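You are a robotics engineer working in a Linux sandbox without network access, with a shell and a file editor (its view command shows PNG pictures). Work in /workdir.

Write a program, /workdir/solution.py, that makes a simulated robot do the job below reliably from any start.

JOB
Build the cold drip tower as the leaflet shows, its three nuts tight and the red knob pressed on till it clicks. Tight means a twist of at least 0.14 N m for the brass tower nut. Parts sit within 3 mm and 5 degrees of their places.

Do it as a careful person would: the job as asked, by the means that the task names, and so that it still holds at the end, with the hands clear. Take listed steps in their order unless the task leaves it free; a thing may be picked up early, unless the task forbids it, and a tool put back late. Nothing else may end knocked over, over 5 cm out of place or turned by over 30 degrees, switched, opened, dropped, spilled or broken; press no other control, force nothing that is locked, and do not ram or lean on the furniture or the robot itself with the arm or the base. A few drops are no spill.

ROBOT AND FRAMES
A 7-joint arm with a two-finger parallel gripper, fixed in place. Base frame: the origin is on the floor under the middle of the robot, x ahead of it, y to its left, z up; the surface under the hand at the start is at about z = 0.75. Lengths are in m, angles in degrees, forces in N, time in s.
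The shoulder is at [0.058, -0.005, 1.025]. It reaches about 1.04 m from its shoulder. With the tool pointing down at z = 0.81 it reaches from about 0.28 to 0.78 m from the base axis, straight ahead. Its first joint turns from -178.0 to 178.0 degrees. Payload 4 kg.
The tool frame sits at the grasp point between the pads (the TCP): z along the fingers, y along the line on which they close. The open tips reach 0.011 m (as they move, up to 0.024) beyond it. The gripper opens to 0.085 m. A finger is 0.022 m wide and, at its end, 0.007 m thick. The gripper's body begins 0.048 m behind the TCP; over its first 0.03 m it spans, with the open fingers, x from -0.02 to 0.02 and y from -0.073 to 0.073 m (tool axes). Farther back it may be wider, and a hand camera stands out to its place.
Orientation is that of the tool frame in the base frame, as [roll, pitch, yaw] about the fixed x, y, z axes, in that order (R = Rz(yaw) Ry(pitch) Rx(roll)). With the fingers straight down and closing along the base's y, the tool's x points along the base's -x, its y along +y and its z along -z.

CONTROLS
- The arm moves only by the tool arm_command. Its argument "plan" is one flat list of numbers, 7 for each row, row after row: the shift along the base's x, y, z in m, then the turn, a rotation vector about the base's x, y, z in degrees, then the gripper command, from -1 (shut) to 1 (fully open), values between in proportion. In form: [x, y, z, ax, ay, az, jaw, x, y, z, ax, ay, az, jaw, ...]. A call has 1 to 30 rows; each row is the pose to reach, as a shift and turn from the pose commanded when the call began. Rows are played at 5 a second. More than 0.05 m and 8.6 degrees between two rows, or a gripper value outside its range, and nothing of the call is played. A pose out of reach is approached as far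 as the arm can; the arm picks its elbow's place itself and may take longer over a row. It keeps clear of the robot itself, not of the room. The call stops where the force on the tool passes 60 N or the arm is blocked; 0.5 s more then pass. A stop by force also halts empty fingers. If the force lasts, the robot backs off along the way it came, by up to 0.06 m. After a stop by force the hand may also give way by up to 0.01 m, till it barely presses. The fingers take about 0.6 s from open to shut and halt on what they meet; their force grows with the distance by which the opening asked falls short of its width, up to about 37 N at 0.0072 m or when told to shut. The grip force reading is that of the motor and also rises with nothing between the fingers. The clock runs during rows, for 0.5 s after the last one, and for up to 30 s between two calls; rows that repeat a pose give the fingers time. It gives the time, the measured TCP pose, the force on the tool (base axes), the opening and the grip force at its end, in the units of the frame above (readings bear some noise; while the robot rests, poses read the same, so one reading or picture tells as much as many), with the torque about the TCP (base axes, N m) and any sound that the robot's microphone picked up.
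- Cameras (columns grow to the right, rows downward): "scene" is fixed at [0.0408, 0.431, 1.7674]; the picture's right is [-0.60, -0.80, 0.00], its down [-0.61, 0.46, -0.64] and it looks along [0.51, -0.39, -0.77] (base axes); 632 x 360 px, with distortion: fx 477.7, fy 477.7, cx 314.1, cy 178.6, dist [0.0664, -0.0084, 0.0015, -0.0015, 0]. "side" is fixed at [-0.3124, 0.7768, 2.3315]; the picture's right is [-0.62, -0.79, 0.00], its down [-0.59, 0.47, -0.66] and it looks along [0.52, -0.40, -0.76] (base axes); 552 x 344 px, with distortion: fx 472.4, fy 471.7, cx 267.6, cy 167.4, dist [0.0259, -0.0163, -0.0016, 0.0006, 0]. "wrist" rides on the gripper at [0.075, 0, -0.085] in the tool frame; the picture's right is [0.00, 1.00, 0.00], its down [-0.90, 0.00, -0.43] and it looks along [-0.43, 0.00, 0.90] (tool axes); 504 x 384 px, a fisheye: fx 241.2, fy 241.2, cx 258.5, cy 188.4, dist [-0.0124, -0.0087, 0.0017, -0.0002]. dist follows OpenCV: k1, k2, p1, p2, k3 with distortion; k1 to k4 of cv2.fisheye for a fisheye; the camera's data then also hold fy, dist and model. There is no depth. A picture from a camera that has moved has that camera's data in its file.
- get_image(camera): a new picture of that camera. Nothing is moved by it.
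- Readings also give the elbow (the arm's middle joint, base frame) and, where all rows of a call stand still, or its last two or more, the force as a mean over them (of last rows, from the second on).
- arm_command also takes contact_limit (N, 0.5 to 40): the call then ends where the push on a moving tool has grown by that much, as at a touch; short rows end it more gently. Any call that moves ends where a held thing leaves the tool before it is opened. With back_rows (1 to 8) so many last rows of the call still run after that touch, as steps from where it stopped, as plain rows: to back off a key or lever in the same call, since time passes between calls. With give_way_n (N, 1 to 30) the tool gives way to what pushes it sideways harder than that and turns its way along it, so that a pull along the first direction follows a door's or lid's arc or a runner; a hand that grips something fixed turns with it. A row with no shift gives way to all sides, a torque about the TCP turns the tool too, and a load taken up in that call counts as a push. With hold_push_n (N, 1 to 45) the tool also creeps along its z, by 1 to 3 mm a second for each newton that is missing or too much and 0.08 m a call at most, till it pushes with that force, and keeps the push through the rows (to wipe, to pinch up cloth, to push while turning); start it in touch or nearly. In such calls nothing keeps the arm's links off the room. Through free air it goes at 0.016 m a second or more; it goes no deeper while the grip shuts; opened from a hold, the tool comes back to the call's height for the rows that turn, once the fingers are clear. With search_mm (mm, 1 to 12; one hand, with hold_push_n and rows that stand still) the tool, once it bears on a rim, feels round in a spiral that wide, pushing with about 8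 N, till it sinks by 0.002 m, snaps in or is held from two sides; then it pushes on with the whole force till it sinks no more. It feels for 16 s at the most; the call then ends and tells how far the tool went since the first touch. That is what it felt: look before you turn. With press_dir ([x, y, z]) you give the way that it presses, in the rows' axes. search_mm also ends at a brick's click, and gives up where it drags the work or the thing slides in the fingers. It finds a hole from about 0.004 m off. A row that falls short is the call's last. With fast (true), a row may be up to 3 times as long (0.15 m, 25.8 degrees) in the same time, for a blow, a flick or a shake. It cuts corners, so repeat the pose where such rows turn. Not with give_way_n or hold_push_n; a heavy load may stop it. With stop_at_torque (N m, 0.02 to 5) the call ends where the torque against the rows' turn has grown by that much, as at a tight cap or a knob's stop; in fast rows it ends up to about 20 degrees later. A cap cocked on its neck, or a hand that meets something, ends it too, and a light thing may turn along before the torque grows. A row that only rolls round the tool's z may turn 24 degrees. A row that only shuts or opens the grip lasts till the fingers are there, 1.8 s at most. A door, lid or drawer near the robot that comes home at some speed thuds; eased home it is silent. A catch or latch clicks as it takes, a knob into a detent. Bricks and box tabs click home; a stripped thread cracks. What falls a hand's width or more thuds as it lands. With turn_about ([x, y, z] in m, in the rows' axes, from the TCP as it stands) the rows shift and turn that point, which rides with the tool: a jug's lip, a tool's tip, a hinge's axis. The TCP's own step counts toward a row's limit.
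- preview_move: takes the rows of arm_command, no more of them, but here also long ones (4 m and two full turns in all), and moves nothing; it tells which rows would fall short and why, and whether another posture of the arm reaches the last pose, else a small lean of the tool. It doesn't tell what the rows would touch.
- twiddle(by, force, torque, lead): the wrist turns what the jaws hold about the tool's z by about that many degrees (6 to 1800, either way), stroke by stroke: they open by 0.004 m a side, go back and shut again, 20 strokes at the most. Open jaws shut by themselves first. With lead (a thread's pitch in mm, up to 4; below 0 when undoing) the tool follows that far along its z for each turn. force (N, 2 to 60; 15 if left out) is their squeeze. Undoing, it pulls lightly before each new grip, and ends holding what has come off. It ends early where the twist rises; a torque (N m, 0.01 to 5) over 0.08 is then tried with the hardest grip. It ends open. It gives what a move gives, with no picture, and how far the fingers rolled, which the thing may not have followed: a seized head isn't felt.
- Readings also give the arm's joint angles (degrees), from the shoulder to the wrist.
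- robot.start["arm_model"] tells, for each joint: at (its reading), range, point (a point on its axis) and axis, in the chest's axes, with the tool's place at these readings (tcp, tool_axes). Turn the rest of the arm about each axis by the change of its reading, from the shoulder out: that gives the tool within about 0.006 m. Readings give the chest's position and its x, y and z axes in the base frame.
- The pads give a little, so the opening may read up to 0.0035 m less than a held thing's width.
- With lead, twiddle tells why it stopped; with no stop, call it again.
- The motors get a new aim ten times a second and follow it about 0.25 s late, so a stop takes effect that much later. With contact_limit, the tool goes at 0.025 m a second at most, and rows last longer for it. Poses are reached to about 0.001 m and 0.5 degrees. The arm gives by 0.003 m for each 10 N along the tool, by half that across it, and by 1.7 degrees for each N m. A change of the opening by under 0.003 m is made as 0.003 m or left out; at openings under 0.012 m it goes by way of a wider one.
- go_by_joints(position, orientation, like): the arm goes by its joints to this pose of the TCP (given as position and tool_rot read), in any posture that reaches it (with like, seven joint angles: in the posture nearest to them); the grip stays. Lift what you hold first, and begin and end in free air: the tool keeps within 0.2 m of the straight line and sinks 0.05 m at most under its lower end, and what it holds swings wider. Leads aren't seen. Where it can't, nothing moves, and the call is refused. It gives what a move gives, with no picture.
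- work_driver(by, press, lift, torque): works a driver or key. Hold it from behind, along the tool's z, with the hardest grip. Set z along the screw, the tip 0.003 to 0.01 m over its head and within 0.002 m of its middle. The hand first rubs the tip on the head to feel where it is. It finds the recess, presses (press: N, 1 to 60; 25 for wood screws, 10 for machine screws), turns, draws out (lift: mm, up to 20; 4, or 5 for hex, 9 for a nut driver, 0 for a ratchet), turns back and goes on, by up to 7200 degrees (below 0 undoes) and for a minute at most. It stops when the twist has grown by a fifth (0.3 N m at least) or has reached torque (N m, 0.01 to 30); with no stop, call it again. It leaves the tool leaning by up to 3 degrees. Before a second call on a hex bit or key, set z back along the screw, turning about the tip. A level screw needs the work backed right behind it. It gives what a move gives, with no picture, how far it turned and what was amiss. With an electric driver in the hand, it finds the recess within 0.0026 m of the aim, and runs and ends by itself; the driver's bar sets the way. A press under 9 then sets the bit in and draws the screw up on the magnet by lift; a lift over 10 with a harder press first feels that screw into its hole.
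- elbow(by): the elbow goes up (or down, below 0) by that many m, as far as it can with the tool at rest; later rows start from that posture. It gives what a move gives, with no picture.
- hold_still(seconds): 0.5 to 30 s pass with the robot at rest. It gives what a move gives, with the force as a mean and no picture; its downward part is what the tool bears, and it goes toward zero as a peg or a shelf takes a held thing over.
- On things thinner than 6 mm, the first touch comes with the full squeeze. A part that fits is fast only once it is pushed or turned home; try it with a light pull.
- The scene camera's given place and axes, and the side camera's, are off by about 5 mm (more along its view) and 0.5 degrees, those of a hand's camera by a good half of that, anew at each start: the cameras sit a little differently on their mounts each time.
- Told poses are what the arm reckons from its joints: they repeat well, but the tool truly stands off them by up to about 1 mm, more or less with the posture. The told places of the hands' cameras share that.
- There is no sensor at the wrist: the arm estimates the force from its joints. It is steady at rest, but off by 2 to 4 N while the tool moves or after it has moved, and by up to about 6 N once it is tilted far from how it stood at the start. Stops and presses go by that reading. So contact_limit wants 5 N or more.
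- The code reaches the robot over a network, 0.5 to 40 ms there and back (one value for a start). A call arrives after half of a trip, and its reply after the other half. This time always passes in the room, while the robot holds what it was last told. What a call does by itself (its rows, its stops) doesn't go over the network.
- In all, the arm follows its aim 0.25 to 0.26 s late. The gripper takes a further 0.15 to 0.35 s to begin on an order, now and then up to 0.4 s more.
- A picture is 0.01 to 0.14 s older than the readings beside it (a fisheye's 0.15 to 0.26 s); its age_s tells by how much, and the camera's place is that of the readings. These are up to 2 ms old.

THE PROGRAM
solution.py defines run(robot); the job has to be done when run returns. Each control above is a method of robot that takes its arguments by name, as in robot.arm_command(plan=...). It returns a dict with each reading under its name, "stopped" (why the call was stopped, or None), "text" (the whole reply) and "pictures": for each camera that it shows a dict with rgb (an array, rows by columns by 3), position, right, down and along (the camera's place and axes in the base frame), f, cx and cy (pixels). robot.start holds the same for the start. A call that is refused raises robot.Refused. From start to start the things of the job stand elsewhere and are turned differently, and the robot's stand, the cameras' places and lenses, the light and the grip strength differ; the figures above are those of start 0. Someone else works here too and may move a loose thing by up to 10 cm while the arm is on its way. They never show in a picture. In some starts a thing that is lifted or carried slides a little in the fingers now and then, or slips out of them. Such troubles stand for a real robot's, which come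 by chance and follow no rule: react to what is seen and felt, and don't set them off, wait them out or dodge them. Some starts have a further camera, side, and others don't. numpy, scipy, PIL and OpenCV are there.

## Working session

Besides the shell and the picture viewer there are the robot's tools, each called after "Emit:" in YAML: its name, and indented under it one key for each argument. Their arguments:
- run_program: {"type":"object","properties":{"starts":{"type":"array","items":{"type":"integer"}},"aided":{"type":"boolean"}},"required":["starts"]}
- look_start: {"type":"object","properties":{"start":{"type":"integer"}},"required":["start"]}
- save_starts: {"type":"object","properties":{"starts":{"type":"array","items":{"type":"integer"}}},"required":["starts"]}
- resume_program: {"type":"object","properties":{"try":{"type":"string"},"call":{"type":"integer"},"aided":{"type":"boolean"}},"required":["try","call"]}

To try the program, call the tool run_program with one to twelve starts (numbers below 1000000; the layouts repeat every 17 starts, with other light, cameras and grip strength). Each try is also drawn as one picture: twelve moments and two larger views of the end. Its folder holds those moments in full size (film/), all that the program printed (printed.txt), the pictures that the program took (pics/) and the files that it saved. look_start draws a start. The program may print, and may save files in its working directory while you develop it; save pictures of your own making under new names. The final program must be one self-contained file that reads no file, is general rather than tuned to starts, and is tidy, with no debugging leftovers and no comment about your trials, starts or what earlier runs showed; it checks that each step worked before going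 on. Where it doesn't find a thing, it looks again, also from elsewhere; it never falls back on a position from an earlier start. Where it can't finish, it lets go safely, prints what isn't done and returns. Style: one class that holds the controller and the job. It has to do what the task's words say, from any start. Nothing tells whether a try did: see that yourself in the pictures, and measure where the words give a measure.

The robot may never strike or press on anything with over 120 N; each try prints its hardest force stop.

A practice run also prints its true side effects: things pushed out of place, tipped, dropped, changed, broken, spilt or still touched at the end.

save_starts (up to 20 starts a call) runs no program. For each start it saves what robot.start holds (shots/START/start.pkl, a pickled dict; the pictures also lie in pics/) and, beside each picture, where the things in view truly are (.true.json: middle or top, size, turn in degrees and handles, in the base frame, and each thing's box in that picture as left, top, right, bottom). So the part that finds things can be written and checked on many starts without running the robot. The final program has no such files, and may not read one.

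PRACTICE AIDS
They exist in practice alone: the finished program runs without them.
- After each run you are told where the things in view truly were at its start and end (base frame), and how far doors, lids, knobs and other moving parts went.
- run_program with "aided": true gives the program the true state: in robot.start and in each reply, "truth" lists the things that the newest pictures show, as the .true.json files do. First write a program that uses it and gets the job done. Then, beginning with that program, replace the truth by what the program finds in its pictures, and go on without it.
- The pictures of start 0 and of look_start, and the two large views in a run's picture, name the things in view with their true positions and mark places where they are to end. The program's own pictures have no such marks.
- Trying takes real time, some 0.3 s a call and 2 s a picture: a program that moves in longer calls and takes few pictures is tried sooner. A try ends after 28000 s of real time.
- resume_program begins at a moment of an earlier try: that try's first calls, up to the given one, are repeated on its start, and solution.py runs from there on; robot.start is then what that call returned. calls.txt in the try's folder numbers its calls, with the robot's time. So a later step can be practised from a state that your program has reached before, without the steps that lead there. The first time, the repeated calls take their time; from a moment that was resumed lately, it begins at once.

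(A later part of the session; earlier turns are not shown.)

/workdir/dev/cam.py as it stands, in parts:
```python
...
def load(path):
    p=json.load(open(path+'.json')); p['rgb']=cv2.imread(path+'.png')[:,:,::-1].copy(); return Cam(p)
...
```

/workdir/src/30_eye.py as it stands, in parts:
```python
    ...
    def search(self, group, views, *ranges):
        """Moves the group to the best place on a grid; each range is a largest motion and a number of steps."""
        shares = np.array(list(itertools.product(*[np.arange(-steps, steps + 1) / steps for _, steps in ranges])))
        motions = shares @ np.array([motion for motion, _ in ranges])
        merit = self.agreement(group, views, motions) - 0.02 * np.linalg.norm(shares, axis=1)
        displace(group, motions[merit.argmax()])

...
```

Emit:
run_program:
  starts: [118,119,120,121,122,123,124,125,126,127]
  aided: false

```text
start 118: the program ran to its end; ended at 3312 s after 1941 calls; force stops 0; side effects: none; picture: runs/052_start118/film.png
truly, at the start (base frame, m): tower base middle [0.463, -0.414, 0.877], turned -135.0 degrees; wooden pillar middle [0.64, -0.175, 0.81], turned -162.0 degrees; wooden pillar middle [0.656, -0.224, 0.81], turned -162.0 degrees; wooden pillar middle [0.592, -0.19, 0.81], turned -162.0 degrees; ring shelf middle [0.597, 0.062, 0.756], turned -117.0 degrees; wooden pillar middle [0.608, -0.24, 0.81], turned -162.0 degrees; wooden pillar middle [0.545, -0.206, 0.81], turned -162.0 degrees; wooden pillar middle [0.561, -0.255, 0.81], turned -162.0 degrees; ring shelf middle [0.749, -0.34, 0.756], turned -145.0 degrees; banded carafe middle [0.148, -0.358, 0.785], turned 159.0 degrees; carafe funnel middle [0.268, -0.592, 0.758], turned -164.0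 degrees; amber grounds glass middle [0.395, -0.563, 0.781], turned -72.0 degrees; steel filter middle [0.238, -0.801, 0.777], turned 16.0 degrees; spreader dish middle [0.236, -0.435, 0.757], turned -170.0 degrees; blue water glass middle [0.224, -0.681, 0.789], turned 133.0 degrees; valve needle middle [0.507, -0.245, 0.812], turned -162.0 degrees
truly, at the end (base frame, m): tower base middle [0.464, -0.414, 0.877], turned -134.0 degrees; wooden pillar middle [0.479, -0.354, 0.816], turned -173.0 degrees; wooden pillar middle [0.403, -0.43, 0.928], turned 123.0 degrees; wooden pillar middle [0.403, -0.431, 0.816], turned 180.0 degrees; ring shelf middle [0.449, -0.419, 0.872], turned 105.0 degrees; wooden pillar middle [0.508, -0.457, 0.928], turned 133.0 degrees; wooden pillar middle [0.507, -0.458, 0.816], turned 114.0 degrees; wooden pillar middle [0.479, -0.354, 0.928], turned 139.0 degrees; ring shelf middle [0.449, -0.419, 0.984], turned 105.0 degrees; banded carafe middle [0.464, -0.415, 0.801], turned 130.0 degrees; carafe funnel middle [0.463, -0.415, 0.837], turned 121.0 degrees; amber grounds glass middle [0.464, -0.415, 0.895], turned -99.0 degrees; steel filter middle [0.464, -0.415, 0.895], turned -38.0 degrees; spreader dish middle [0.465, -0.415, 0.93], turned 170.0 degrees; blue water glass middle [0.464, -0.415, 1.009], turned 117.0 degrees; valve needle middle [0.464, -0.416, 1.024], turned 139.0 degrees
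Mishap: the funnel is not where it was seen
Mishap: stopped in row 10: the held thing left the tool; the commanded pose is now the measured one
Mishap: no knob is to be had
Mishap: row 14 steps farther than a row can; nothing moved
Mishap: the knob does not go into its place
Mishap: no knob is to be had
Mishap: no knob is to be had
Mishap: no knob is to be had
Mishap: no knob is to be had
Mishap: no knob is to be had
Not done: the knob is not in

start 119: the program ran to its end; ended at 1664 s after 827 calls; force stops 0; side effects: none; picture: runs/052_start119/film.png
truly, at the start (base frame, m): tower base middle [0.655, -0.029, 0.877], turned -90.0 degrees; wooden pillar middle [0.491, 0.281, 0.81], turned -86.0 degrees; wooden pillar middle [0.543, 0.285, 0.81], turned -86.0 degrees; wooden pillar middle [0.495, 0.232, 0.81], turned -86.0 degrees; ring shelf middle [0.709, 0.169, 0.756], turned 1.0 degrees; wooden pillar middle [0.546, 0.235, 0.81], turned -86.0 degrees; wooden pillar middle [0.498, 0.182, 0.81], turned -86.0 degrees; wooden pillar middle [0.55, 0.185, 0.81], turned -86.0 degrees; ring shelf middle [0.883, 0.308, 0.756], turned -64.0 degrees; banded carafe middle [0.804, 0.046, 0.785], turned 158.0 degrees; carafe funnel middle [0.446, -0.01, 0.758], turned 152.0 degrees; amber grounds glass middle [0.502, -0.301, 0.781], turned -12.0 degrees; steel filter middle [0.378, -0.431, 0.777], turned -137.0 degrees; spreader dish middle [0.492, -0.166, 0.757], turned -172.0 degrees; blue water glass middle [0.723, -0.485, 0.789], turned 110.0 degrees; valve needle middle [0.527, 0.136, 0.812], turned -86.0 degrees
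truly, at the end (base frame, m): tower base middle [0.627, -0.061, 0.877], turned -105.0 degrees; wooden pillar middle [0.687, -0.077, 0.816], turned -21.0 degrees; wooden pillar middle [0.584, -0.104, 0.816], turned -121.0 degrees; wooden pillar middle [0.611, -0.001, 0.816], turned -110.0 degrees; ring shelf middle [0.624, -0.046, 0.872], turned 15.0 degrees; wooden pillar middle [0.611, -0.001, 0.928], turned -113.0 degrees; wooden pillar middle [0.583, -0.105, 0.928], turned -123.0 degrees; wooden pillar middle [0.687, -0.077, 0.928], turned -118.0 degrees; ring shelf middle [0.642, -0.064, 0.984], turned -105.0 degrees; banded carafe middle [0.629, -0.06, 0.801], turned 8.0 degrees; carafe funnel middle [0.629, -0.06, 0.837], turned -163.0 degrees; amber grounds glass middle [0.628, -0.061, 0.895], turned 13.0 degrees; steel filter middle [0.628, -0.061, 0.895], turned -96.0 degrees; spreader dish middle [0.628, -0.061, 0.93], turned -168.0 degrees; blue water glass middle [0.628, -0.061, 1.009], turned 139.0 degrees; valve needle middle [0.628, -0.061, 1.024], turned -106.0 degrees
The tower is built.

start 120: the program ran to its end; ended at 1681 s after 853 calls; force stops 0; side effects: none; picture: runs/052_start120/film.png
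truly, at the start (base frame, m): tower base middle [0.412, -0.451, 0.877], turned -137.0 degrees; wooden pillar middle [0.508, -0.149, 0.81], turned -154.0 degrees; wooden pillar middle [0.531, -0.195, 0.81], turned -154.0 degrees; wooden pillar middle [0.463, -0.17, 0.81], turned -154.0 degrees; ring shelf middle [0.648, -0.103, 0.756], turned 121.0 degrees; wooden pillar middle [0.486, -0.217, 0.81], turned -154.0 degrees; wooden pillar middle [0.418, -0.192, 0.81], turned -154.0 degrees; wooden pillar middle [0.441, -0.239, 0.81], turned -154.0 degrees; ring shelf middle [0.751, -0.413, 0.756], turned 118.0 degrees; banded carafe middle [0.591, -0.329, 0.785], turned -173.0 degrees; carafe funnel middle [0.103, -0.537, 0.758], turned 0.0 degrees; amber grounds glass middle [0.197, -0.344, 0.781], turned 110.0 degrees; steel filter middle [0.184, -0.805, 0.777], turned 146.0 degrees; spreader dish middle [0.236, -0.477, 0.757], turned -180.0 degrees; blue water glass middle [-0.046, -0.575, 0.789], turned -129.0 degrees; valve needle middle [0.386, -0.236, 0.812], turned -154.0 degrees
truly, at the end (base frame, m): tower base middle [0.412, -0.451, 0.877], turned -136.0 degrees; wooden pillar middle [0.455, -0.496, 0.816], turned 155.0 degrees; wooden pillar middle [0.455, -0.496, 0.928], turned 151.0 degrees; wooden pillar middle [0.351, -0.466, 0.816], turned -105.0 degrees; ring shelf middle [0.416, -0.437, 0.872], turned -16.0 degrees; wooden pillar middle [0.352, -0.465, 0.928], turned 148.0 degrees; wooden pillar middle [0.43, -0.391, 0.816], turned -105.0 degrees; wooden pillar middle [0.429, -0.391, 0.928], turned 156.0 degrees; ring shelf middle [0.397, -0.455, 0.984], turned 103.0 degrees; banded carafe middle [0.413, -0.452, 0.801], turned 111.0 degrees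; carafe funnel middle [0.412, -0.452, 0.837], turned -21.0 degrees; amber grounds glass middle [0.413, -0.453, 0.895], turned 137.0 degrees; steel filter middle [0.413, -0.453, 0.895], turned -137.0 degrees; spreader dish middle [0.412, -0.452, 0.93], turned -151.0 degrees; blue water glass middle [0.413, -0.451, 1.009], turned -126.0 degrees; wooden lid middle [0.412, -0.452, 1.05], turned -76.0 degrees
Mishap: the nut is not where it was seen
The tower is built.

start 121: the program ran to its end; ended at 2842 s after 1662 calls; force stops 0; side effects: none; picture: runs/052_start121/film.png
truly, at the start (base frame, m): tower base middle [0.747, 0.028, 0.877], turned -111.0 degrees; wooden pillar middle [0.487, 0.226, 0.81], turned -75.0 degrees; wooden pillar middle [0.537, 0.24, 0.81], turned -75.0 degrees; wooden pillar middle [0.5, 0.178, 0.81], turned -75.0 degrees; ring shelf middle [0.589, 0.352, 0.756], turned 4.0 degrees; wooden pillar middle [0.55, 0.191, 0.81], turned -75.0 degrees; wooden pillar middle [0.513, 0.13, 0.81], turned -75.0 degrees; wooden pillar middle [0.563, 0.143, 0.81], turned -75.0 degrees; ring shelf middle [0.833, 0.229, 0.756], turned 171.0 degrees; banded carafe middle [0.425, -0.127, 0.785], turned -85.0 degrees; carafe funnel middle [0.567, -0.035, 0.758], turned 65.0 degrees; amber grounds glass middle [0.722, -0.182, 0.781], turned 13.0 degrees; steel filter middle [0.454, -0.377, 0.777], turned -158.0 degrees; spreader dish middle [0.461, -0.462, 0.757], turned 90.0 degrees; blue water glass middle [0.674, -0.452, 0.789], turned -4.0 degrees; valve needle middle [0.55, 0.09, 0.812], turned -75.0 degrees
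truly, at the end (base frame, m): tower base middle [0.631, -0.043, 0.877], turned -126.0 degrees; wooden pillar middle [0.681, -0.08, 0.816], turned -24.0 degrees; wooden pillar middle [0.574, -0.068, 0.928], turned -108.0 degrees; wooden pillar middle [0.574, -0.067, 0.816], turned -154.0 degrees; ring shelf middle [0.633, -0.027, 0.872], turned -6.0 degrees; wooden pillar middle [0.637, 0.019, 0.928], turned -109.0 degrees; wooden pillar middle [0.638, 0.019, 0.816], turned -137.0 degrees; wooden pillar middle [0.681, -0.079, 0.928], turned -118.0 degrees; ring shelf middle [0.617, -0.048, 0.984], turned 114.0 degrees; banded carafe middle [0.633, -0.042, 0.801], turned -40.0 degrees; carafe funnel middle [0.633, -0.042, 0.837], turned 92.0 degrees; amber grounds glass middle [0.632, -0.042, 0.895], turned -3.0 degrees; steel filter middle [0.631, -0.042, 0.895], turned -91.0 degrees; spreader dish middle [0.633, -0.043, 0.93], turned 100.0 degrees; blue water glass middle [0.631, -0.042, 1.009], turned 26.0 degrees; valve needle middle [0.631, -0.042, 1.024], turned 57.0 degrees
Mishap: stopped in row 6: the held thing left the tool; the commanded pose is now the measured one
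Mishap: the fingers did not close on the nut
Mishap: the nut does not stand where it was put
Mishap: stopped in row 2: the held thing left the tool; the commanded pose is now the measured one
Mishap: the needle does not stand where it was put
Mishap: stopped in row 2: the held thing left the tool; the commanded pose is now the measured one
The tower is built.

start 122: the program ran to its end; ended at 1573 s after 779 calls; force stops 0; side effects: none; picture: runs/052_start122/film.png
truly, at the start (base frame, m): tower base middle [0.478, -0.418, 0.877], turned -127.0 degrees; wooden pillar middle [0.569, -0.108, 0.81], turned -172.0 degrees; wooden pillar middle [0.576, -0.159, 0.81], turned -172.0 degrees; wooden pillar middle [0.519, -0.114, 0.81], turned -172.0 degrees; ring shelf middle [0.808, -0.222, 0.756], turned -49.0 degrees; wooden pillar middle [0.526, -0.166, 0.81], turned -172.0 degrees; wooden pillar middle [0.47, -0.121, 0.81], turned -172.0 degrees; wooden pillar middle [0.477, -0.173, 0.81], turned -172.0 degrees; ring shelf middle [0.686, -0.351, 0.756], turned 118.0 degrees; banded carafe middle [0.31, -0.245, 0.785], turned 167.0 degrees; carafe funnel middle [0.221, -0.337, 0.758], turned 75.0 degrees; amber grounds glass middle [0.237, -0.584, 0.781], turned 2.0 degrees; steel filter middle [0.322, -0.627, 0.777], turned 22.0 degrees; spreader dish middle [0.155, -0.636, 0.757], turned -134.0 degrees; blue water glass middle [0.188, -0.818, 0.789], turned 36.0 degrees; valve needle middle [0.426, -0.153, 0.812], turned -172.0 degrees
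truly, at the end (base frame, m): tower base middle [0.478, -0.386, 0.877], turned -121.0 degrees; wooden pillar middle [0.479, -0.324, 0.816], turned 156.0 degrees; wooden pillar middle [0.423, -0.416, 0.928], turned 156.0 degrees; wooden pillar middle [0.423, -0.416, 0.816], turned -148.0 degrees; ring shelf middle [0.491, -0.394, 0.984], turned -122.0 degrees; wooden pillar middle [0.531, -0.418, 0.928], turned 162.0 degrees; wooden pillar middle [0.531, -0.419, 0.816], turned 138.0 degrees; wooden pillar middle [0.479, -0.324, 0.928], turned 136.0 degrees; ring shelf middle [0.479, -0.371, 0.872], turned -1.0 degrees; banded carafe middle [0.479, -0.387, 0.801], turned 119.0 degrees; carafe funnel middle [0.478, -0.387, 0.837], turned 46.0 degrees; amber grounds glass middle [0.479, -0.386, 0.895], turned 41.0 degrees; steel filter middle [0.478, -0.385, 0.895], turned 56.0 degrees; spreader dish middle [0.479, -0.387, 0.93], turned -86.0 degrees; blue water glass middle [0.479, -0.387, 1.009], turned 74.0 degrees; valve needle middle [0.478, -0.387, 1.024], turned 172.0 degrees
The tower is built.

start 123: the program ran to its end; ended at 1607 s after 833 calls; force stops 0; side effects: none; picture: runs/052_start123/film.png
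truly, at the start (base frame, m): tower base middle [0.486, -0.415, 0.877], turned 48.0 degrees; wooden pillar middle [0.653, -0.155, 0.81], turned -152.0 degrees; wooden pillar middle [0.677, -0.201, 0.81], turned -152.0 degrees; wooden pillar middle [0.609, -0.179, 0.81], turned -152.0 degrees; ring shelf middle [0.664, 0.041, 0.756], turned -68.0 degrees; wooden pillar middle [0.633, -0.225, 0.81], turned -152.0 degrees; wooden pillar middle [0.565, -0.203, 0.81], turned -152.0 degrees; wooden pillar middle [0.59, -0.249, 0.81], turned -152.0 degrees; ring shelf middle [0.456, -0.099, 0.756], turned 81.0 degrees; banded carafe middle [0.248, -0.558, 0.785], turned -149.0 degrees; carafe funnel middle [0.22, -0.434, 0.758], turned 140.0 degrees; amber grounds glass middle [0.162, -0.612, 0.781], turned 35.0 degrees; steel filter middle [0.333, -0.48, 0.777], turned 61.0 degrees; spreader dish middle [0.218, -0.705, 0.757], turned 0.0 degrees; blue water glass middle [0.015, -0.639, 0.789], turned -21.0 degrees; valve needle middle [0.535, -0.249, 0.812], turned -152.0 degrees
truly, at the end (base frame, m): tower base middle [0.487, -0.414, 0.877], turned 48.0 degrees; wooden pillar middle [0.441, -0.372, 0.816], turned 152.0 degrees; wooden pillar middle [0.441, -0.373, 0.928], turned -179.0 degrees; wooden pillar middle [0.546, -0.395, 0.816], turned 163.0 degrees; ring shelf middle [0.501, -0.409, 0.984], turned -72.0 degrees; wooden pillar middle [0.545, -0.396, 0.928], turned -174.0 degrees; wooden pillar middle [0.473, -0.475, 0.816], turned -148.0 degrees; wooden pillar middle [0.473, -0.476, 0.928], turned -173.0 degrees; ring shelf middle [0.475, -0.404, 0.872], turned 48.0 degrees; banded carafe middle [0.488, -0.414, 0.801], turned -122.0 degrees; carafe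 funnel middle [0.488, -0.414, 0.837], turned 169.0 degrees; amber grounds glass middle [0.486, -0.415, 0.895], turned 18.0 degrees; steel filter middle [0.486, -0.415, 0.895], turned 78.0 degrees; spreader dish middle [0.486, -0.415, 0.93], turned 28.0 degrees; blue water glass middle [0.487, -0.414, 1.009], turned 33.0 degrees; valve needle middle [0.487, -0.415, 1.024], turned -165.0 degrees
The tower is built.

start 124: the program ran to its end; ended at 1688 s after 879 calls; force stops 0; side effects: none; picture: runs/052_start124/film.png
truly, at the start (base frame, m): tower base middle [0.414, -0.426, 0.877], turned 52.0 degrees; wooden pillar middle [0.54, -0.136, 0.81], turned -129.0 degrees; wooden pillar middle [0.58, -0.169, 0.81], turned -129.0 degrees; wooden pillar middle [0.508, -0.175, 0.81], turned -129.0 degrees; ring shelf middle [0.733, -0.22, 0.756], turned -42.0 degrees; wooden pillar middle [0.549, -0.207, 0.81], turned -129.0 degrees; wooden pillar middle [0.477, -0.213, 0.81], turned -129.0 degrees; wooden pillar middle [0.517, -0.246, 0.81], turned -129.0 degrees; ring shelf middle [0.659, -0.419, 0.756], turned -133.0 degrees; banded carafe middle [0.266, -0.485, 0.785], turned 23.0 degrees; carafe funnel middle [0.204, -0.742, 0.758], turned 161.0 degrees; amber grounds glass middle [0.195, -0.616, 0.781], turned 6.0 degrees; steel filter middle [0.048, -0.533, 0.777], turned -138.0 degrees; spreader dish middle [0.342, -0.614, 0.757], turned -4.0 degrees; blue water glass middle [0.111, -0.848, 0.789], turned 102.0 degrees; valve needle middle [0.467, -0.267, 0.812], turned -129.0 degrees
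truly, at the end (base frame, m): tower base middle [0.414, -0.426, 0.877], turned 52.0 degrees; wooden pillar middle [0.406, -0.487, 0.816], turned -102.0 degrees; wooden pillar middle [0.365, -0.388, 0.816], turned -109.0 degrees; wooden pillar middle [0.472, -0.402, 0.816], turned -151.0 degrees; ring shelf middle [0.428, -0.421, 0.872], turned -68.0 degrees; wooden pillar middle [0.471, -0.402, 0.928], turned -153.0 degrees; wooden pillar middle [0.365, -0.388, 0.928], turned -152.0 degrees; wooden pillar middle [0.406, -0.487, 0.928], turned -162.0 degrees; ring shelf middle [0.412, -0.441, 0.984], turned 173.0 degrees; banded carafe middle [0.415, -0.425, 0.801], turned 50.0 degrees; carafe funnel middle [0.415, -0.426, 0.837], turned -157.0 degrees; amber grounds glass middle [0.414, -0.427, 0.895], turned -6.0 degrees; steel filter middle [0.414, -0.427, 0.895], turned -86.0 degrees; spreader dish middle [0.414, -0.426, 0.93], turned 14.0 degrees; blue water glass middle [0.414, -0.426, 1.009], turned 139.0 degrees; valve needle middle [0.414, -0.427, 1.024], turned -148.0 degrees
The tower is built.

start 125: the program ran to its end; ended at 1662 s after 830 calls; force stops 0; side effects: none; picture: runs/052_start125/film.png
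truly, at the start (base frame, m): tower base middle [0.605, -0.11, 0.877], turned -90.0 degrees; wooden pillar middle [0.506, 0.208, 0.81], turned -103.0 degrees; wooden pillar middle [0.557, 0.196, 0.81], turned -103.0 degrees; wooden pillar middle [0.495, 0.159, 0.81], turned -103.0 degrees; ring shelf middle [0.809, 0.176, 0.756], turned 26.0 degrees; wooden pillar middle [0.545, 0.147, 0.81], turned -103.0 degrees; wooden pillar middle [0.483, 0.111, 0.81], turned -103.0 degrees; wooden pillar middle [0.534, 0.099, 0.81], turned -103.0 degrees; ring shelf middle [0.78, -0.06, 0.756], turned 3.0 degrees; banded carafe middle [0.647, -0.26, 0.785], turned -26.0 degrees; carafe funnel middle [0.437, -0.176, 0.758], turned -37.0 degrees; amber grounds glass middle [0.726, -0.561, 0.781], turned 53.0 degrees; steel filter middle [0.672, -0.39, 0.777], turned -91.0 degrees; spreader dish middle [0.563, -0.376, 0.757], turned 160.0 degrees; blue water glass middle [0.598, -0.602, 0.789], turned 100.0 degrees; valve needle middle [0.498, 0.058, 0.812], turned -103.0 degrees
truly, at the end (base frame, m): tower base middle [0.606, -0.109, 0.877], turned -89.0 degrees; wooden pillar middle [0.668, -0.108, 0.816], turned -161.0 degrees; wooden pillar middle [0.574, -0.057, 0.928], turned -115.0 degrees; wooden pillar middle [0.576, -0.164, 0.816], turned -123.0 degrees; ring shelf middle [0.598, -0.096, 0.984], turned 31.0 degrees; wooden pillar middle [0.575, -0.164, 0.928], turned -131.0 degrees; wooden pillar middle [0.574, -0.056, 0.816], turned -105.0 degrees; wooden pillar middle [0.668, -0.108, 0.928], turned -121.0 degrees; ring shelf middle [0.622, -0.109, 0.872], turned -89.0 degrees; banded carafe middle [0.607, -0.108, 0.801], turned -59.0 degrees; carafe funnel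 middle [0.608, -0.108, 0.837], turned -71.0 degrees; amber grounds glass middle [0.607, -0.11, 0.895], turned 90.0 degrees; steel filter middle [0.606, -0.11, 0.895], turned -114.0 degrees; spreader dish middle [0.606, -0.11, 0.93], turned -163.0 degrees; blue water glass middle [0.607, -0.109, 1.009], turned 136.0 degrees; valve needle middle [0.607, -0.109, 1.024], turned -127.0 degrees
The tower is built.

start 126: the program ran to its end; ended at 2503 s after 1434 calls; force stops 0; side effects: none; picture: runs/052_start126/film.png
truly, at the start (base frame, m): tower base middle [0.609, -0.391, 0.877], turned -42.0 degrees; wooden pillar middle [0.529, -0.09, 0.81], turned -157.0 degrees; wooden pillar middle [0.55, -0.138, 0.81], turned -157.0 degrees; wooden pillar middle [0.483, -0.11, 0.81], turned -157.0 degrees; ring shelf middle [0.607, -0.004, 0.756], turned -35.0 degrees; wooden pillar middle [0.504, -0.158, 0.81], turned -157.0 degrees; wooden pillar middle [0.437, -0.129, 0.81], turned -157.0 degrees; wooden pillar middle [0.457, -0.177, 0.81], turned -157.0 degrees; ring shelf middle [0.757, -0.223, 0.756], turned -116.0 degrees; banded carafe middle [0.343, -0.389, 0.785], turned 117.0 degrees; carafe funnel middle [0.153, -0.613, 0.758], turned -10.0 degrees; amber grounds glass middle [0.029, -0.549, 0.781], turned 117.0 degrees; steel filter middle [0.289, -0.503, 0.777], turned -89.0 degrees; spreader dish middle [0.147, -0.408, 0.757], turned -104.0 degrees; blue water glass middle [0.076, -0.723, 0.789], turned -135.0 degrees; valve needle middle [0.403, -0.172, 0.812], turned -157.0 degrees
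truly, at the end (base frame, m): tower base middle [0.553, -0.356, 0.877], turned -62.0 degrees; wooden pillar middle [0.608, -0.327, 0.928], turned -100.0 degrees; wooden pillar middle [0.552, -0.418, 0.928], turned -147.0 degrees; wooden pillar middle [0.501, -0.323, 0.928], turned -133.0 degrees; ring shelf middle [0.568, -0.349, 0.872], turned -62.0 degrees; wooden pillar middle [0.608, -0.327, 0.816], turned 92.0 degrees; wooden pillar middle [0.5, -0.323, 0.816], turned -109.0 degrees; wooden pillar middle [0.551, -0.418, 0.816], turned 115.0 degrees; ring shelf middle [0.567, -0.349, 0.984], turned -62.0 degrees; banded carafe middle [0.555, -0.356, 0.801], turned 95.0 degrees; carafe funnel middle [0.554, -0.357, 0.837], turned -15.0 degrees; amber grounds glass middle [0.554, -0.357, 0.895], turned 170.0 degrees; steel filter middle [0.553, -0.357, 0.895], turned -15.0 degrees; spreader dish middle [0.553, -0.357, 0.93], turned -11.0 degrees; blue water glass middle [0.555, -0.356, 1.009], turned -83.0 degrees; valve needle middle [0.555, -0.357, 1.024], turned -168.0 degrees
Mishap: stopped in row 22: the held thing left the tool; the commanded pose is now the measured one
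Mishap: the pillar does not go into its place
Mishap: the pillar could not be put down
Mishap: stopped in row 2: the held thing left the tool; the commanded pose is now the measured one
The tower is built.

start 127: the program ran to its end; ended at 2102 s after 1126 calls; force stops 0; side effects: none; picture: runs/052_start127/film.png
truly, at the start (base frame, m): tower base middle [0.597, -0.026, 0.877], turned -84.0 degrees; wooden pillar middle [0.563, 0.275, 0.81], turned -98.0 degrees; wooden pillar middle [0.614, 0.268, 0.81], turned -98.0 degrees; wooden pillar middle [0.556, 0.225, 0.81], turned -98.0 degrees; ring shelf middle [0.413, 0.264, 0.756], turned 87.0 degrees; wooden pillar middle [0.607, 0.218, 0.81], turned -98.0 degrees; wooden pillar middle [0.549, 0.176, 0.81], turned -98.0 degrees; wooden pillar middle [0.601, 0.169, 0.81], turned -98.0 degrees; ring shelf middle [0.836, 0.227, 0.756], turned -138.0 degrees; banded carafe middle [0.428, -0.016, 0.785], turned 106.0 degrees; carafe funnel middle [0.587, -0.293, 0.758], turned 178.0 degrees; amber grounds glass middle [0.35, -0.319, 0.781], turned 64.0 degrees; steel filter middle [0.47, -0.162, 0.777], turned 177.0 degrees; spreader dish middle [0.561, -0.453, 0.757], turned -3.0 degrees; blue water glass middle [0.715, -0.212, 0.789], turned 13.0 degrees; valve needle middle [0.569, 0.125, 0.812], turned -98.0 degrees
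truly, at the end (base frame, m): tower base middle [0.596, -0.025, 0.877], turned -85.0 degrees; wooden pillar middle [0.56, 0.026, 0.816], turned -148.0 degrees; wooden pillar middle [0.658, -0.02, 0.928], turned -171.0 degrees; wooden pillar middle [0.57, -0.08, 0.816], turned -108.0 degrees; ring shelf middle [0.588, -0.012, 0.872], turned 35.0 degrees; wooden pillar middle [0.569, -0.081, 0.928], turned -169.0 degrees; wooden pillar middle [0.658, -0.02, 0.816], turned 177.0 degrees; wooden pillar middle [0.561, 0.026, 0.928], turned -157.0 degrees; ring shelf middle [0.589, -0.038, 0.984], turned 154.0 degrees; banded carafe middle [0.597, -0.023, 0.801], turned 51.0 degrees; carafe funnel middle [0.597, -0.023, 0.837], turned 152.0 degrees; amber grounds glass middle [0.597, -0.025, 0.895], turned 118.0 degrees; steel filter middle [0.597, -0.025, 0.895], turned 172.0 degrees; spreader dish middle [0.598, -0.026, 0.93], turned -14.0 degrees; blue water glass middle [0.597, -0.025, 1.009], turned 77.0 degrees; valve needle middle [0.597, -0.024, 1.024], turned -77.0 degrees
Mishap: the filter is not between the fingers
Mishap: stopped in row 1: the held thing left the tool; the commanded pose is now the measured one
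The tower is built.
```

```bash
cd /workdir && cat dev/ends.py && ls runs/052_start118 && python3 dev/ends.py runs/052_start1{18,19,20,21,22,23,24,25,26,27} 2>&1 | tail -3; cat runs/052_start118/printed.txt
```

```text
import sys
from PIL import Image, ImageDraw
runs=sys.argv[1:]
W=Image.new('RGB',(3*520,((len(runs)+2)//3)*400))
for i,r in enumerate(runs):
    im=Image.open('/workdir/runs/%s/film.png'%r).convert('RGB').crop((835,600,1095,800)).resize((520,400),Image.LANCZOS)
    ImageDraw.Draw(im).text((4,385),r,fill=(255,255,255)); W.paste(im,(i%3*520,i//3*400))
W.save('/workdir/tmp/ends.png')
calls.txt
film
film.png
pics
printed.txt
solution.py
    fp = builtins.open(filename, "rb")
FileNotFoundError: [Errno 2] No such file or directory: '/workdir/runs/runs/052_start118/film.png'
Mishap: the funnel is not where it was seen
Mishap: stopped in row 10: the held thing left the tool; the commanded pose is now the measured one
Mishap: no knob is to be had
Mishap: row 14 steps farther than a row can; nothing moved
Mishap: the knob does not go into its place
Mishap: no knob is to be had
Mishap: no knob is to be had
Mishap: no knob is to be had
Mishap: no knob is to be had
Mishap: no knob is to be had
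Not done: the knob is not in
```

View /workdir/runs/052_start118/film.png

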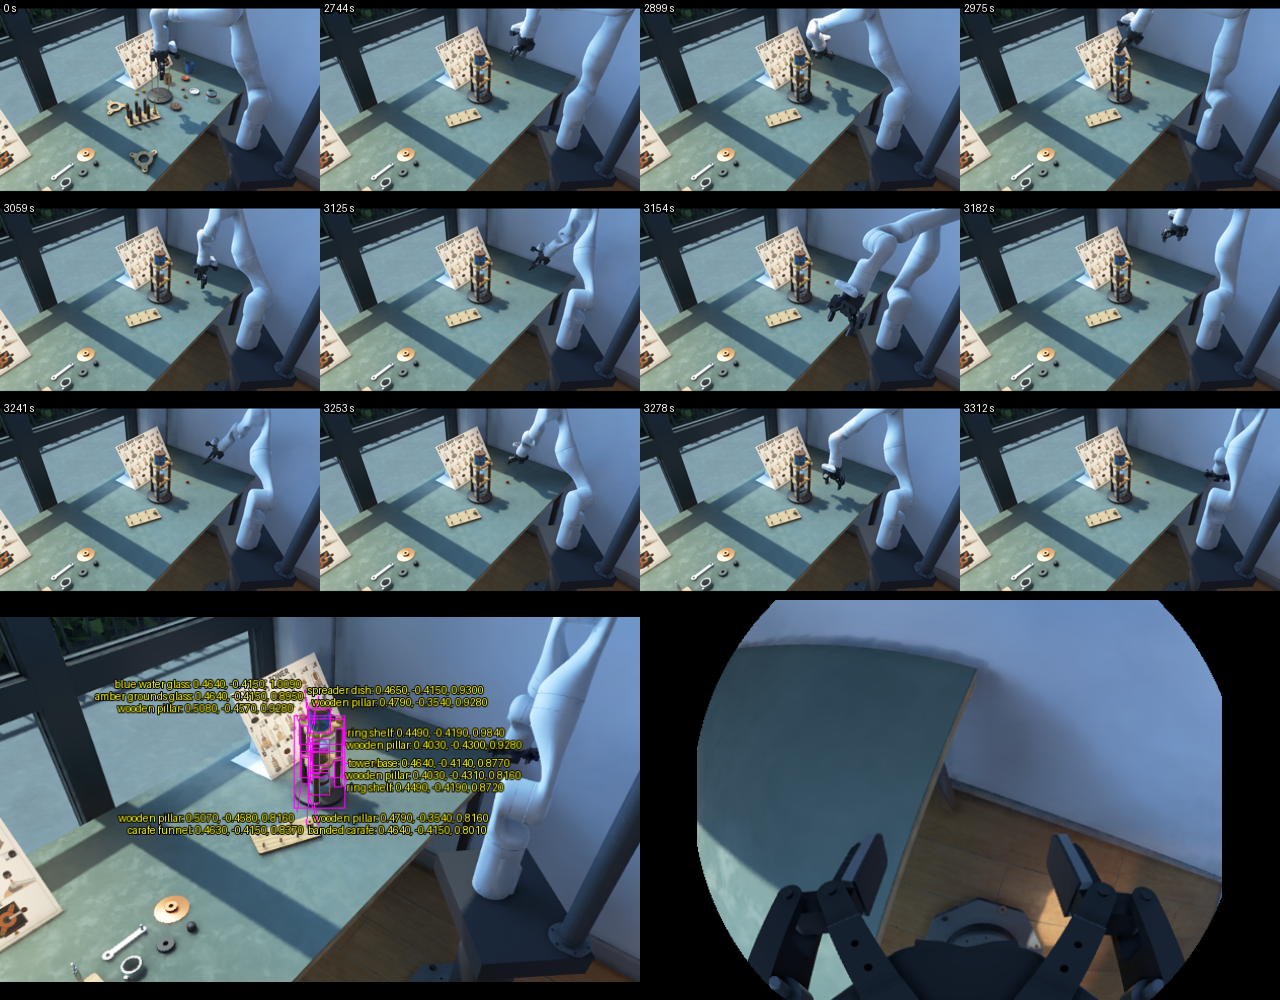

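```bash
cd /workdir && python3 - <<'E'
import glob,re,cv2,numpy as np,json
ims=[]
for s in range(118,128):
    fs=sorted(glob.glob(f'runs/052_start{s}/pics/*_wrist.png'),key=lambda f:int(re.search(r'/(\d+)_w',f).group(1)))
    im=cv2.imread(fs[-1]); c=cv2.resize(im[20:260,130:390],None,fx=1.5,fy=1.5,interpolation=cv2.INTER_CUBIC)
    cv2.putText(c,str(s),(5,20),0,0.7,(255,255,255),2); ims.append(c)
ims+= [0*ims[0]]*2
cv2.imwrite('tmp/ends.png',np.vstack([np.hstack(ims[i:i+4]) for i in range(0,12,4)]))
E
ls runs/052_start118/film; python3 - <<'E'
import glob,re,json,numpy as np
fs=sorted(glob.glob('/workdir/runs/052_start118/pics/*_wrist.json'),key=lambda f:int(re.search(r'/(\d+)_w',f).group(1)))
print(len(fs))
for i,f in enumerate(fs):
    j=json.load(open(f))
    if i>135 and abs(j['position'][2]-1.19)>0.012: print(i,f.split('/')[-1],np.round(j['position'],3),np.round(j['along'],2))
E
```

```text
00_0s.png
01_2744s.png
02_2899s.png
03_2975s.png
04_3059s.png
05_3125s.png
06_3154s.png
07_3182s.png
08_3241s.png
09_3253s.png
10_3278s.png
11_3312s.png
356
136 850_wrist.json [ 0.474 -0.428  1.222] [-0.3   0.31 -0.9 ]
137 857_wrist.json [ 0.436 -0.294  0.92 ] [-0.26 -0.   -0.96]
138 861_wrist.json [ 0.436 -0.295  0.88 ] [-0.27  0.   -0.96]
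139 865_wrist.json [ 0.436 -0.295  0.876] [-0.27 -0.   -0.96]
140 870_wrist.json [ 0.504 -0.456  1.212] [-0.19  0.18 -0.96]
141 890_wrist.json [ 0.475 -0.426  1.222] [-0.3  0.3 -0.9]
142 897_wrist.json [ 0.374 -0.499  0.909] [-0.41  0.14 -0.9 ]
143 901_wrist.json [ 0.374 -0.498  0.869] [-0.41  0.14 -0.9 ]
144 905_wrist.json [ 0.374 -0.499  0.866] [-0.41  0.15 -0.9 ]
158 968_wrist.json [ 0.297 -0.591  0.922] [ 0.42  0.08 -0.9 ]
159 974_wrist.json [ 0.266 -0.538  0.951] [ 0.16 -0.04 -0.99]
160 982_wrist.json [ 0.285 -0.638  0.828] [ 0.81  0.47 -0.33]
161 986_wrist.json [ 0.286 -0.635  0.79 ] [ 0.82  0.47 -0.33]
162 991_wrist.json [ 0.287 -0.636  0.783] [ 0.81  0.47 -0.34]
163 999_wrist.json [ 0.203 -0.543  0.929] [ 0.45  0.12 -0.89]
164 1008_wrist.json [ 0.203 -0.543  0.934] [ 0.45  0.13 -0.89]
165 1014_wrist.json [ 0.148 -0.546  0.921] [ 0.43 -0.   -0.9 ]
166 1019_wrist.json [ 0.29  -0.648  0.922] [-0.15  0.41 -0.9 ]
167 1024_wrist.json [ 0.336 -0.48   0.921] [-0.34 -0.27 -0.9 ]
184 1103_wrist.json [ 0.49  -0.361  1.234] [-0.14  0.12 -0.98]
188 1120_wrist.json [ 0.149 -0.547  0.922] [ 0.43 -0.   -0.9 ]
189 1125_wrist.json [ 0.29  -0.648  0.922] [-0.14  0.41 -0.9 ]
190 1131_wrist.json [ 0.337 -0.48   0.922] [-0.33 -0.28 -0.9 ]
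191 1138_wrist.json [ 0.156 -0.553  0.922] [ 0.43  0.   -0.9 ]
192 1143_wrist.json [ 0.299 -0.652  0.921] [-0.15  0.4  -0.9 ]
193 1149_wrist.json [ 0.344 -0.485  0.922] [-0.33 -0.27 -0.9 ]
194 1157_wrist.json [ 0.194 -0.648  0.869] [ 0.46  0.62 -0.63]
195 1161_wrist.json [ 0.195 -0.649  0.831] [ 0.46  0.62 -0.64]
196 1166_wrist.json [ 0.193 -0.65   0.825] [ 0.46  0.62 -0.63]
197 1172_wrist.json [ 0.232 -0.484  0.92 ] [ 0.23 -0.59 -0.77]
198 1181_wrist.json [ 0.234 -0.482  0.924] [ 0.22 -0.59 -0.77]
199 1186_wrist.json [ 0.149 -0.544  0.921] [ 0.43 -0.   -0.9 ]
200 1191_wrist.json [ 0.291 -0.645  0.922] [-0.14  0.4  -0.9 ]
201 1197_wrist.json [ 0.337 -0.476  0.922] [-0.33 -0.28 -0.9 ]
202 1205_wrist.json [ 0.283 -0.615  0.909] [-0.16  0.4  -0.91]
203 1209_wrist.json [ 0.283 -0.614  0.87 ] [-0.16  0.4  -0.9 ]
204 1213_wrist.json [ 0.282 -0.615  0.866] [-0.16  0.41 -0.9 ]
211 1265_wrist.json [ 0.282 -0.614  0.908] [-0.16  0.4  -0.9 ]
212 1272_wrist.json [ 0.282 -0.614  0.906] [-0.16  0.4  -0.9 ]
227 1334_wrist.json [ 0.149 -0.545  0.922] [ 0.43 -0.   -0.9 ]
228 1339_wrist.json [ 0.29  -0.646  0.922] [-0.15  0.41 -0.9 ]
229 1345_wrist.json [ 0.337 -0.477  0.922] [-0.33 -0.28 -0.9 ]
230 1353_wrist.json [ 0.322 -0.428  0.829] [-0.47 -0.82 -0.33]
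231 1357_wrist.json [ 0.321 -0.434  0.79 ] [-0.48 -0.82 -0.33]
232 1362_wrist.json [ 0.321 -0.434  0.783] [-0.47 -0.82 -0.33]
233 1368_wrist.json [ 0.201 -0.543  0.929] [ 0.45  0.12 -0.89]
234 1377_wrist.json [ 0.201 -0.544  0.934] [ 0.44  0.13 -0.89]
235 1383_wrist.json [ 0.153 -0.549  0.921] [ 0.43  0.   -0.9 ]
236 1388_wrist.json [ 0.294 -0.65   0.922] [-0.15  0.4  -0.9 ]
237 1394_wrist.json [ 0.341 -0.481  0.921] [-0.33 -0.28 -0.9 ]
252 1460_wrist.json [ 0.153 -0.548  0.922] [ 0.43  0.   -0.9 ]
253 1465_wrist.json [ 0.296 -0.649  0.922] [-0.15  0.41 -0.9 ]
254 1470_wrist.json [ 0.342 -0.481  0.921] [-0.33 -0.28 -0.9 ]
255 1476_wrist.json [ 0.154 -0.548  0.922] [ 0.42  0.   -0.91]
256 1481_wrist.json [ 0.296 -0.648  0.92 ] [-0.15  0.41 -0.9 ]
257 1486_wrist.json [ 0.341 -0.48   0.922] [-0.33 -0.27 -0.9 ]
258 1492_wrist.json [ 0.113 -0.468  0.921] [ 0.43 -0.01 -0.9 ]
259 1497_wrist.json [ 0.254 -0.571  0.922] [-0.15  0.4  -0.9 ]
260 1502_wrist.json [ 0.304 -0.404  0.921] [-0.34 -0.27 -0.9 ]
261 1508_wrist.json [ 0.301 -0.658  1.   ] [-0.1  -0.14 -0.99]
262 1515_wrist.json [ 0.11  -0.699  0.95 ] [ 0.14 -0.09 -0.99]
263 1519_wrist.json [ 0.197 -0.64   0.949] [ 0.03 -0.16 -0.99]
264 1523_wrist.json [ 0.103 -0.747  0.95 ] [ 0.14 -0.09 -0.99]
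265 1527_wrist.json [ 0.189 -0.689  0.95 ] [ 0.03 -0.16 -0.99]
266 1533_wrist.json [ 0.13  -0.426  0.922] [ 0.43  0.02 -0.9 ]
267 1538_wrist.json [ 0.277 -0.52   0.922] [-0.17  0.4  -0.9 ]
268 1544_wrist.json [ 0.315 -0.35   0.921] [-0.32 -0.29 -0.9 ]
269 1550_wrist.json [ 0.104 -0.678  0.921] [ 0.43 -0.06 -0.9 ]
270 1556_wrist.json [ 0.3   -0.638  0.921] [-0.36 -0.23 -0.9 ]
271 1562_wrist.json [ 0.285 -0.579  1.049] [-0.1  -0.14 -0.99]
272 1568_wrist.json [ 0.094 -0.619  0.949] [ 0.13 -0.09 -0.99]
286 1630_wrist.json [ 0.113 -0.468  0.922] [ 0.43 -0.01 -0.9 ]
287 1635_wrist.json [ 0.255 -0.57   0.922] [-0.15  0.41 -0.9 ]
288 1640_wrist.json [ 0.304 -0.404  0.921] [-0.34 -0.27 -0.9 ]
289 1644_wrist.json [ 0.104 -0.739  0.95 ] [ 0.13 -0.09 -0.99]
290 1648_wrist.json [ 0.191 -0.682  0.95 ] [ 0.03 -0.16 -0.99]
291 1653_wrist.json [ 0.302 -0.65   1.   ] [-0.09 -0.13 -0.99]
292 1660_wrist.json [ 0.112 -0.692  0.949] [ 0.14 -0.09 -0.99]
293 1664_wrist.json [ 0.199 -0.632  0.95 ] [ 0.03 -0.16 -0.99]
294 1670_wrist.json [ 0.13  -0.427  0.921] [ 0.43  0.02 -0.9 ]
295 1675_wrist.json [ 0.276 -0.521  0.923] [-0.16  0.4  -0.9 ]
296 1681_wrist.json [ 0.315 -0.35   0.921] [-0.32 -0.29 -0.9 ]
297 1687_wrist.json [ 0.104 -0.679  0.921] [ 0.43 -0.06 -0.9 ]
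298 1693_wrist.json [ 0.299 -0.638  0.922] [-0.37 -0.23 -0.9 ]
299 1699_wrist.json [ 0.284 -0.578  1.049] [-0.09 -0.14 -0.99]
300 1704_wrist.json [ 0.093 -0.62   0.95 ] [ 0.14 -0.09 -0.99]
311 1753_wrist.json [ 0.468 -0.342  1.244] [ 0.06 -0.05 -1.  ]
315 1770_wrist.json [ 0.114 -0.468  0.922] [ 0.43 -0.01 -0.9 ]
316 1775_wrist.json [ 0.254 -0.57   0.922] [-0.14  0.41 -0.9 ]
317 1781_wrist.json [ 0.302 -0.404  0.922] [-0.34 -0.27 -0.9 ]
318 1787_wrist.json [ 0.3   -0.658  0.999] [-0.09 -0.14 -0.99]
319 1793_wrist.json [ 0.111 -0.701  0.949] [ 0.13 -0.09 -0.99]
320 1797_wrist.json [ 0.196 -0.638  0.949] [ 0.04 -0.16 -0.99]
321 1801_wrist.json [ 0.102 -0.746  0.95 ] [ 0.13 -0.1  -0.99]
322 1805_wrist.json [ 0.191 -0.688  0.95 ] [ 0.02 -0.16 -0.99]
323 1811_wrist.json [ 0.13  -0.426  0.922] [ 0.43  0.02 -0.9 ]
324 1816_wrist.json [ 0.276 -0.52   0.921] [-0.16  0.4  -0.9 ]
325 1822_wrist.json [ 0.315 -0.35   0.921] [-0.32 -0.29 -0.9 ]
326 1829_wrist.json [ 0.105 -0.68   0.921] [ 0.43 -0.05 -0.9 ]
327 1835_wrist.json [ 0.3   -0.638  0.922] [-0.36 -0.23 -0.9 ]
328 1841_wrist.json [ 0.284 -0.579  1.049] [-0.09 -0.14 -0.99]
329 1846_wrist.json [ 0.094 -0.62   0.95 ] [ 0.14 -0.09 -0.99]
339 1891_wrist.json [ 0.478 -0.349  1.242] [-0.01  0.01 -1.  ]
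343 1908_wrist.json [ 0.114 -0.467  0.921] [ 0.43 -0.01 -0.9 ]
344 1914_wrist.json [ 0.254 -0.571  0.922] [-0.14  0.41 -0.9 ]
345 1919_wrist.json [ 0.304 -0.404  0.921] [-0.34 -0.27 -0.9 ]
346 1925_wrist.json [ 0.301 -0.658  0.999] [-0.09 -0.14 -0.99]
347 1932_wrist.json [ 0.11  -0.7    0.949] [ 0.13 -0.09 -0.99]
348 1936_wrist.json [ 0.197 -0.638  0.95 ] [ 0.03 -0.17 -0.99]
349 1940_wrist.json [ 0.103 -0.748  0.95 ] [ 0.13 -0.09 -0.99]
350 1944_wrist.json [ 0.189 -0.69   0.949] [ 0.03 -0.16 -0.99]
351 1950_wrist.json [ 0.13  -0.427  0.921] [ 0.43  0.02 -0.9 ]
352 1955_wrist.json [ 0.277 -0.52   0.921] [-0.17  0.39 -0.9 ]
353 1961_wrist.json [ 0.316 -0.35   0.921] [-0.32 -0.29 -0.9 ]
354 1968_wrist.json [-0.084 -0.522  0.95 ] [-0.16 -0.05 -0.99]
355 1973_wrist.json [-0.155 -0.444  0.95 ] [-0.07 -0.15 -0.99]
```

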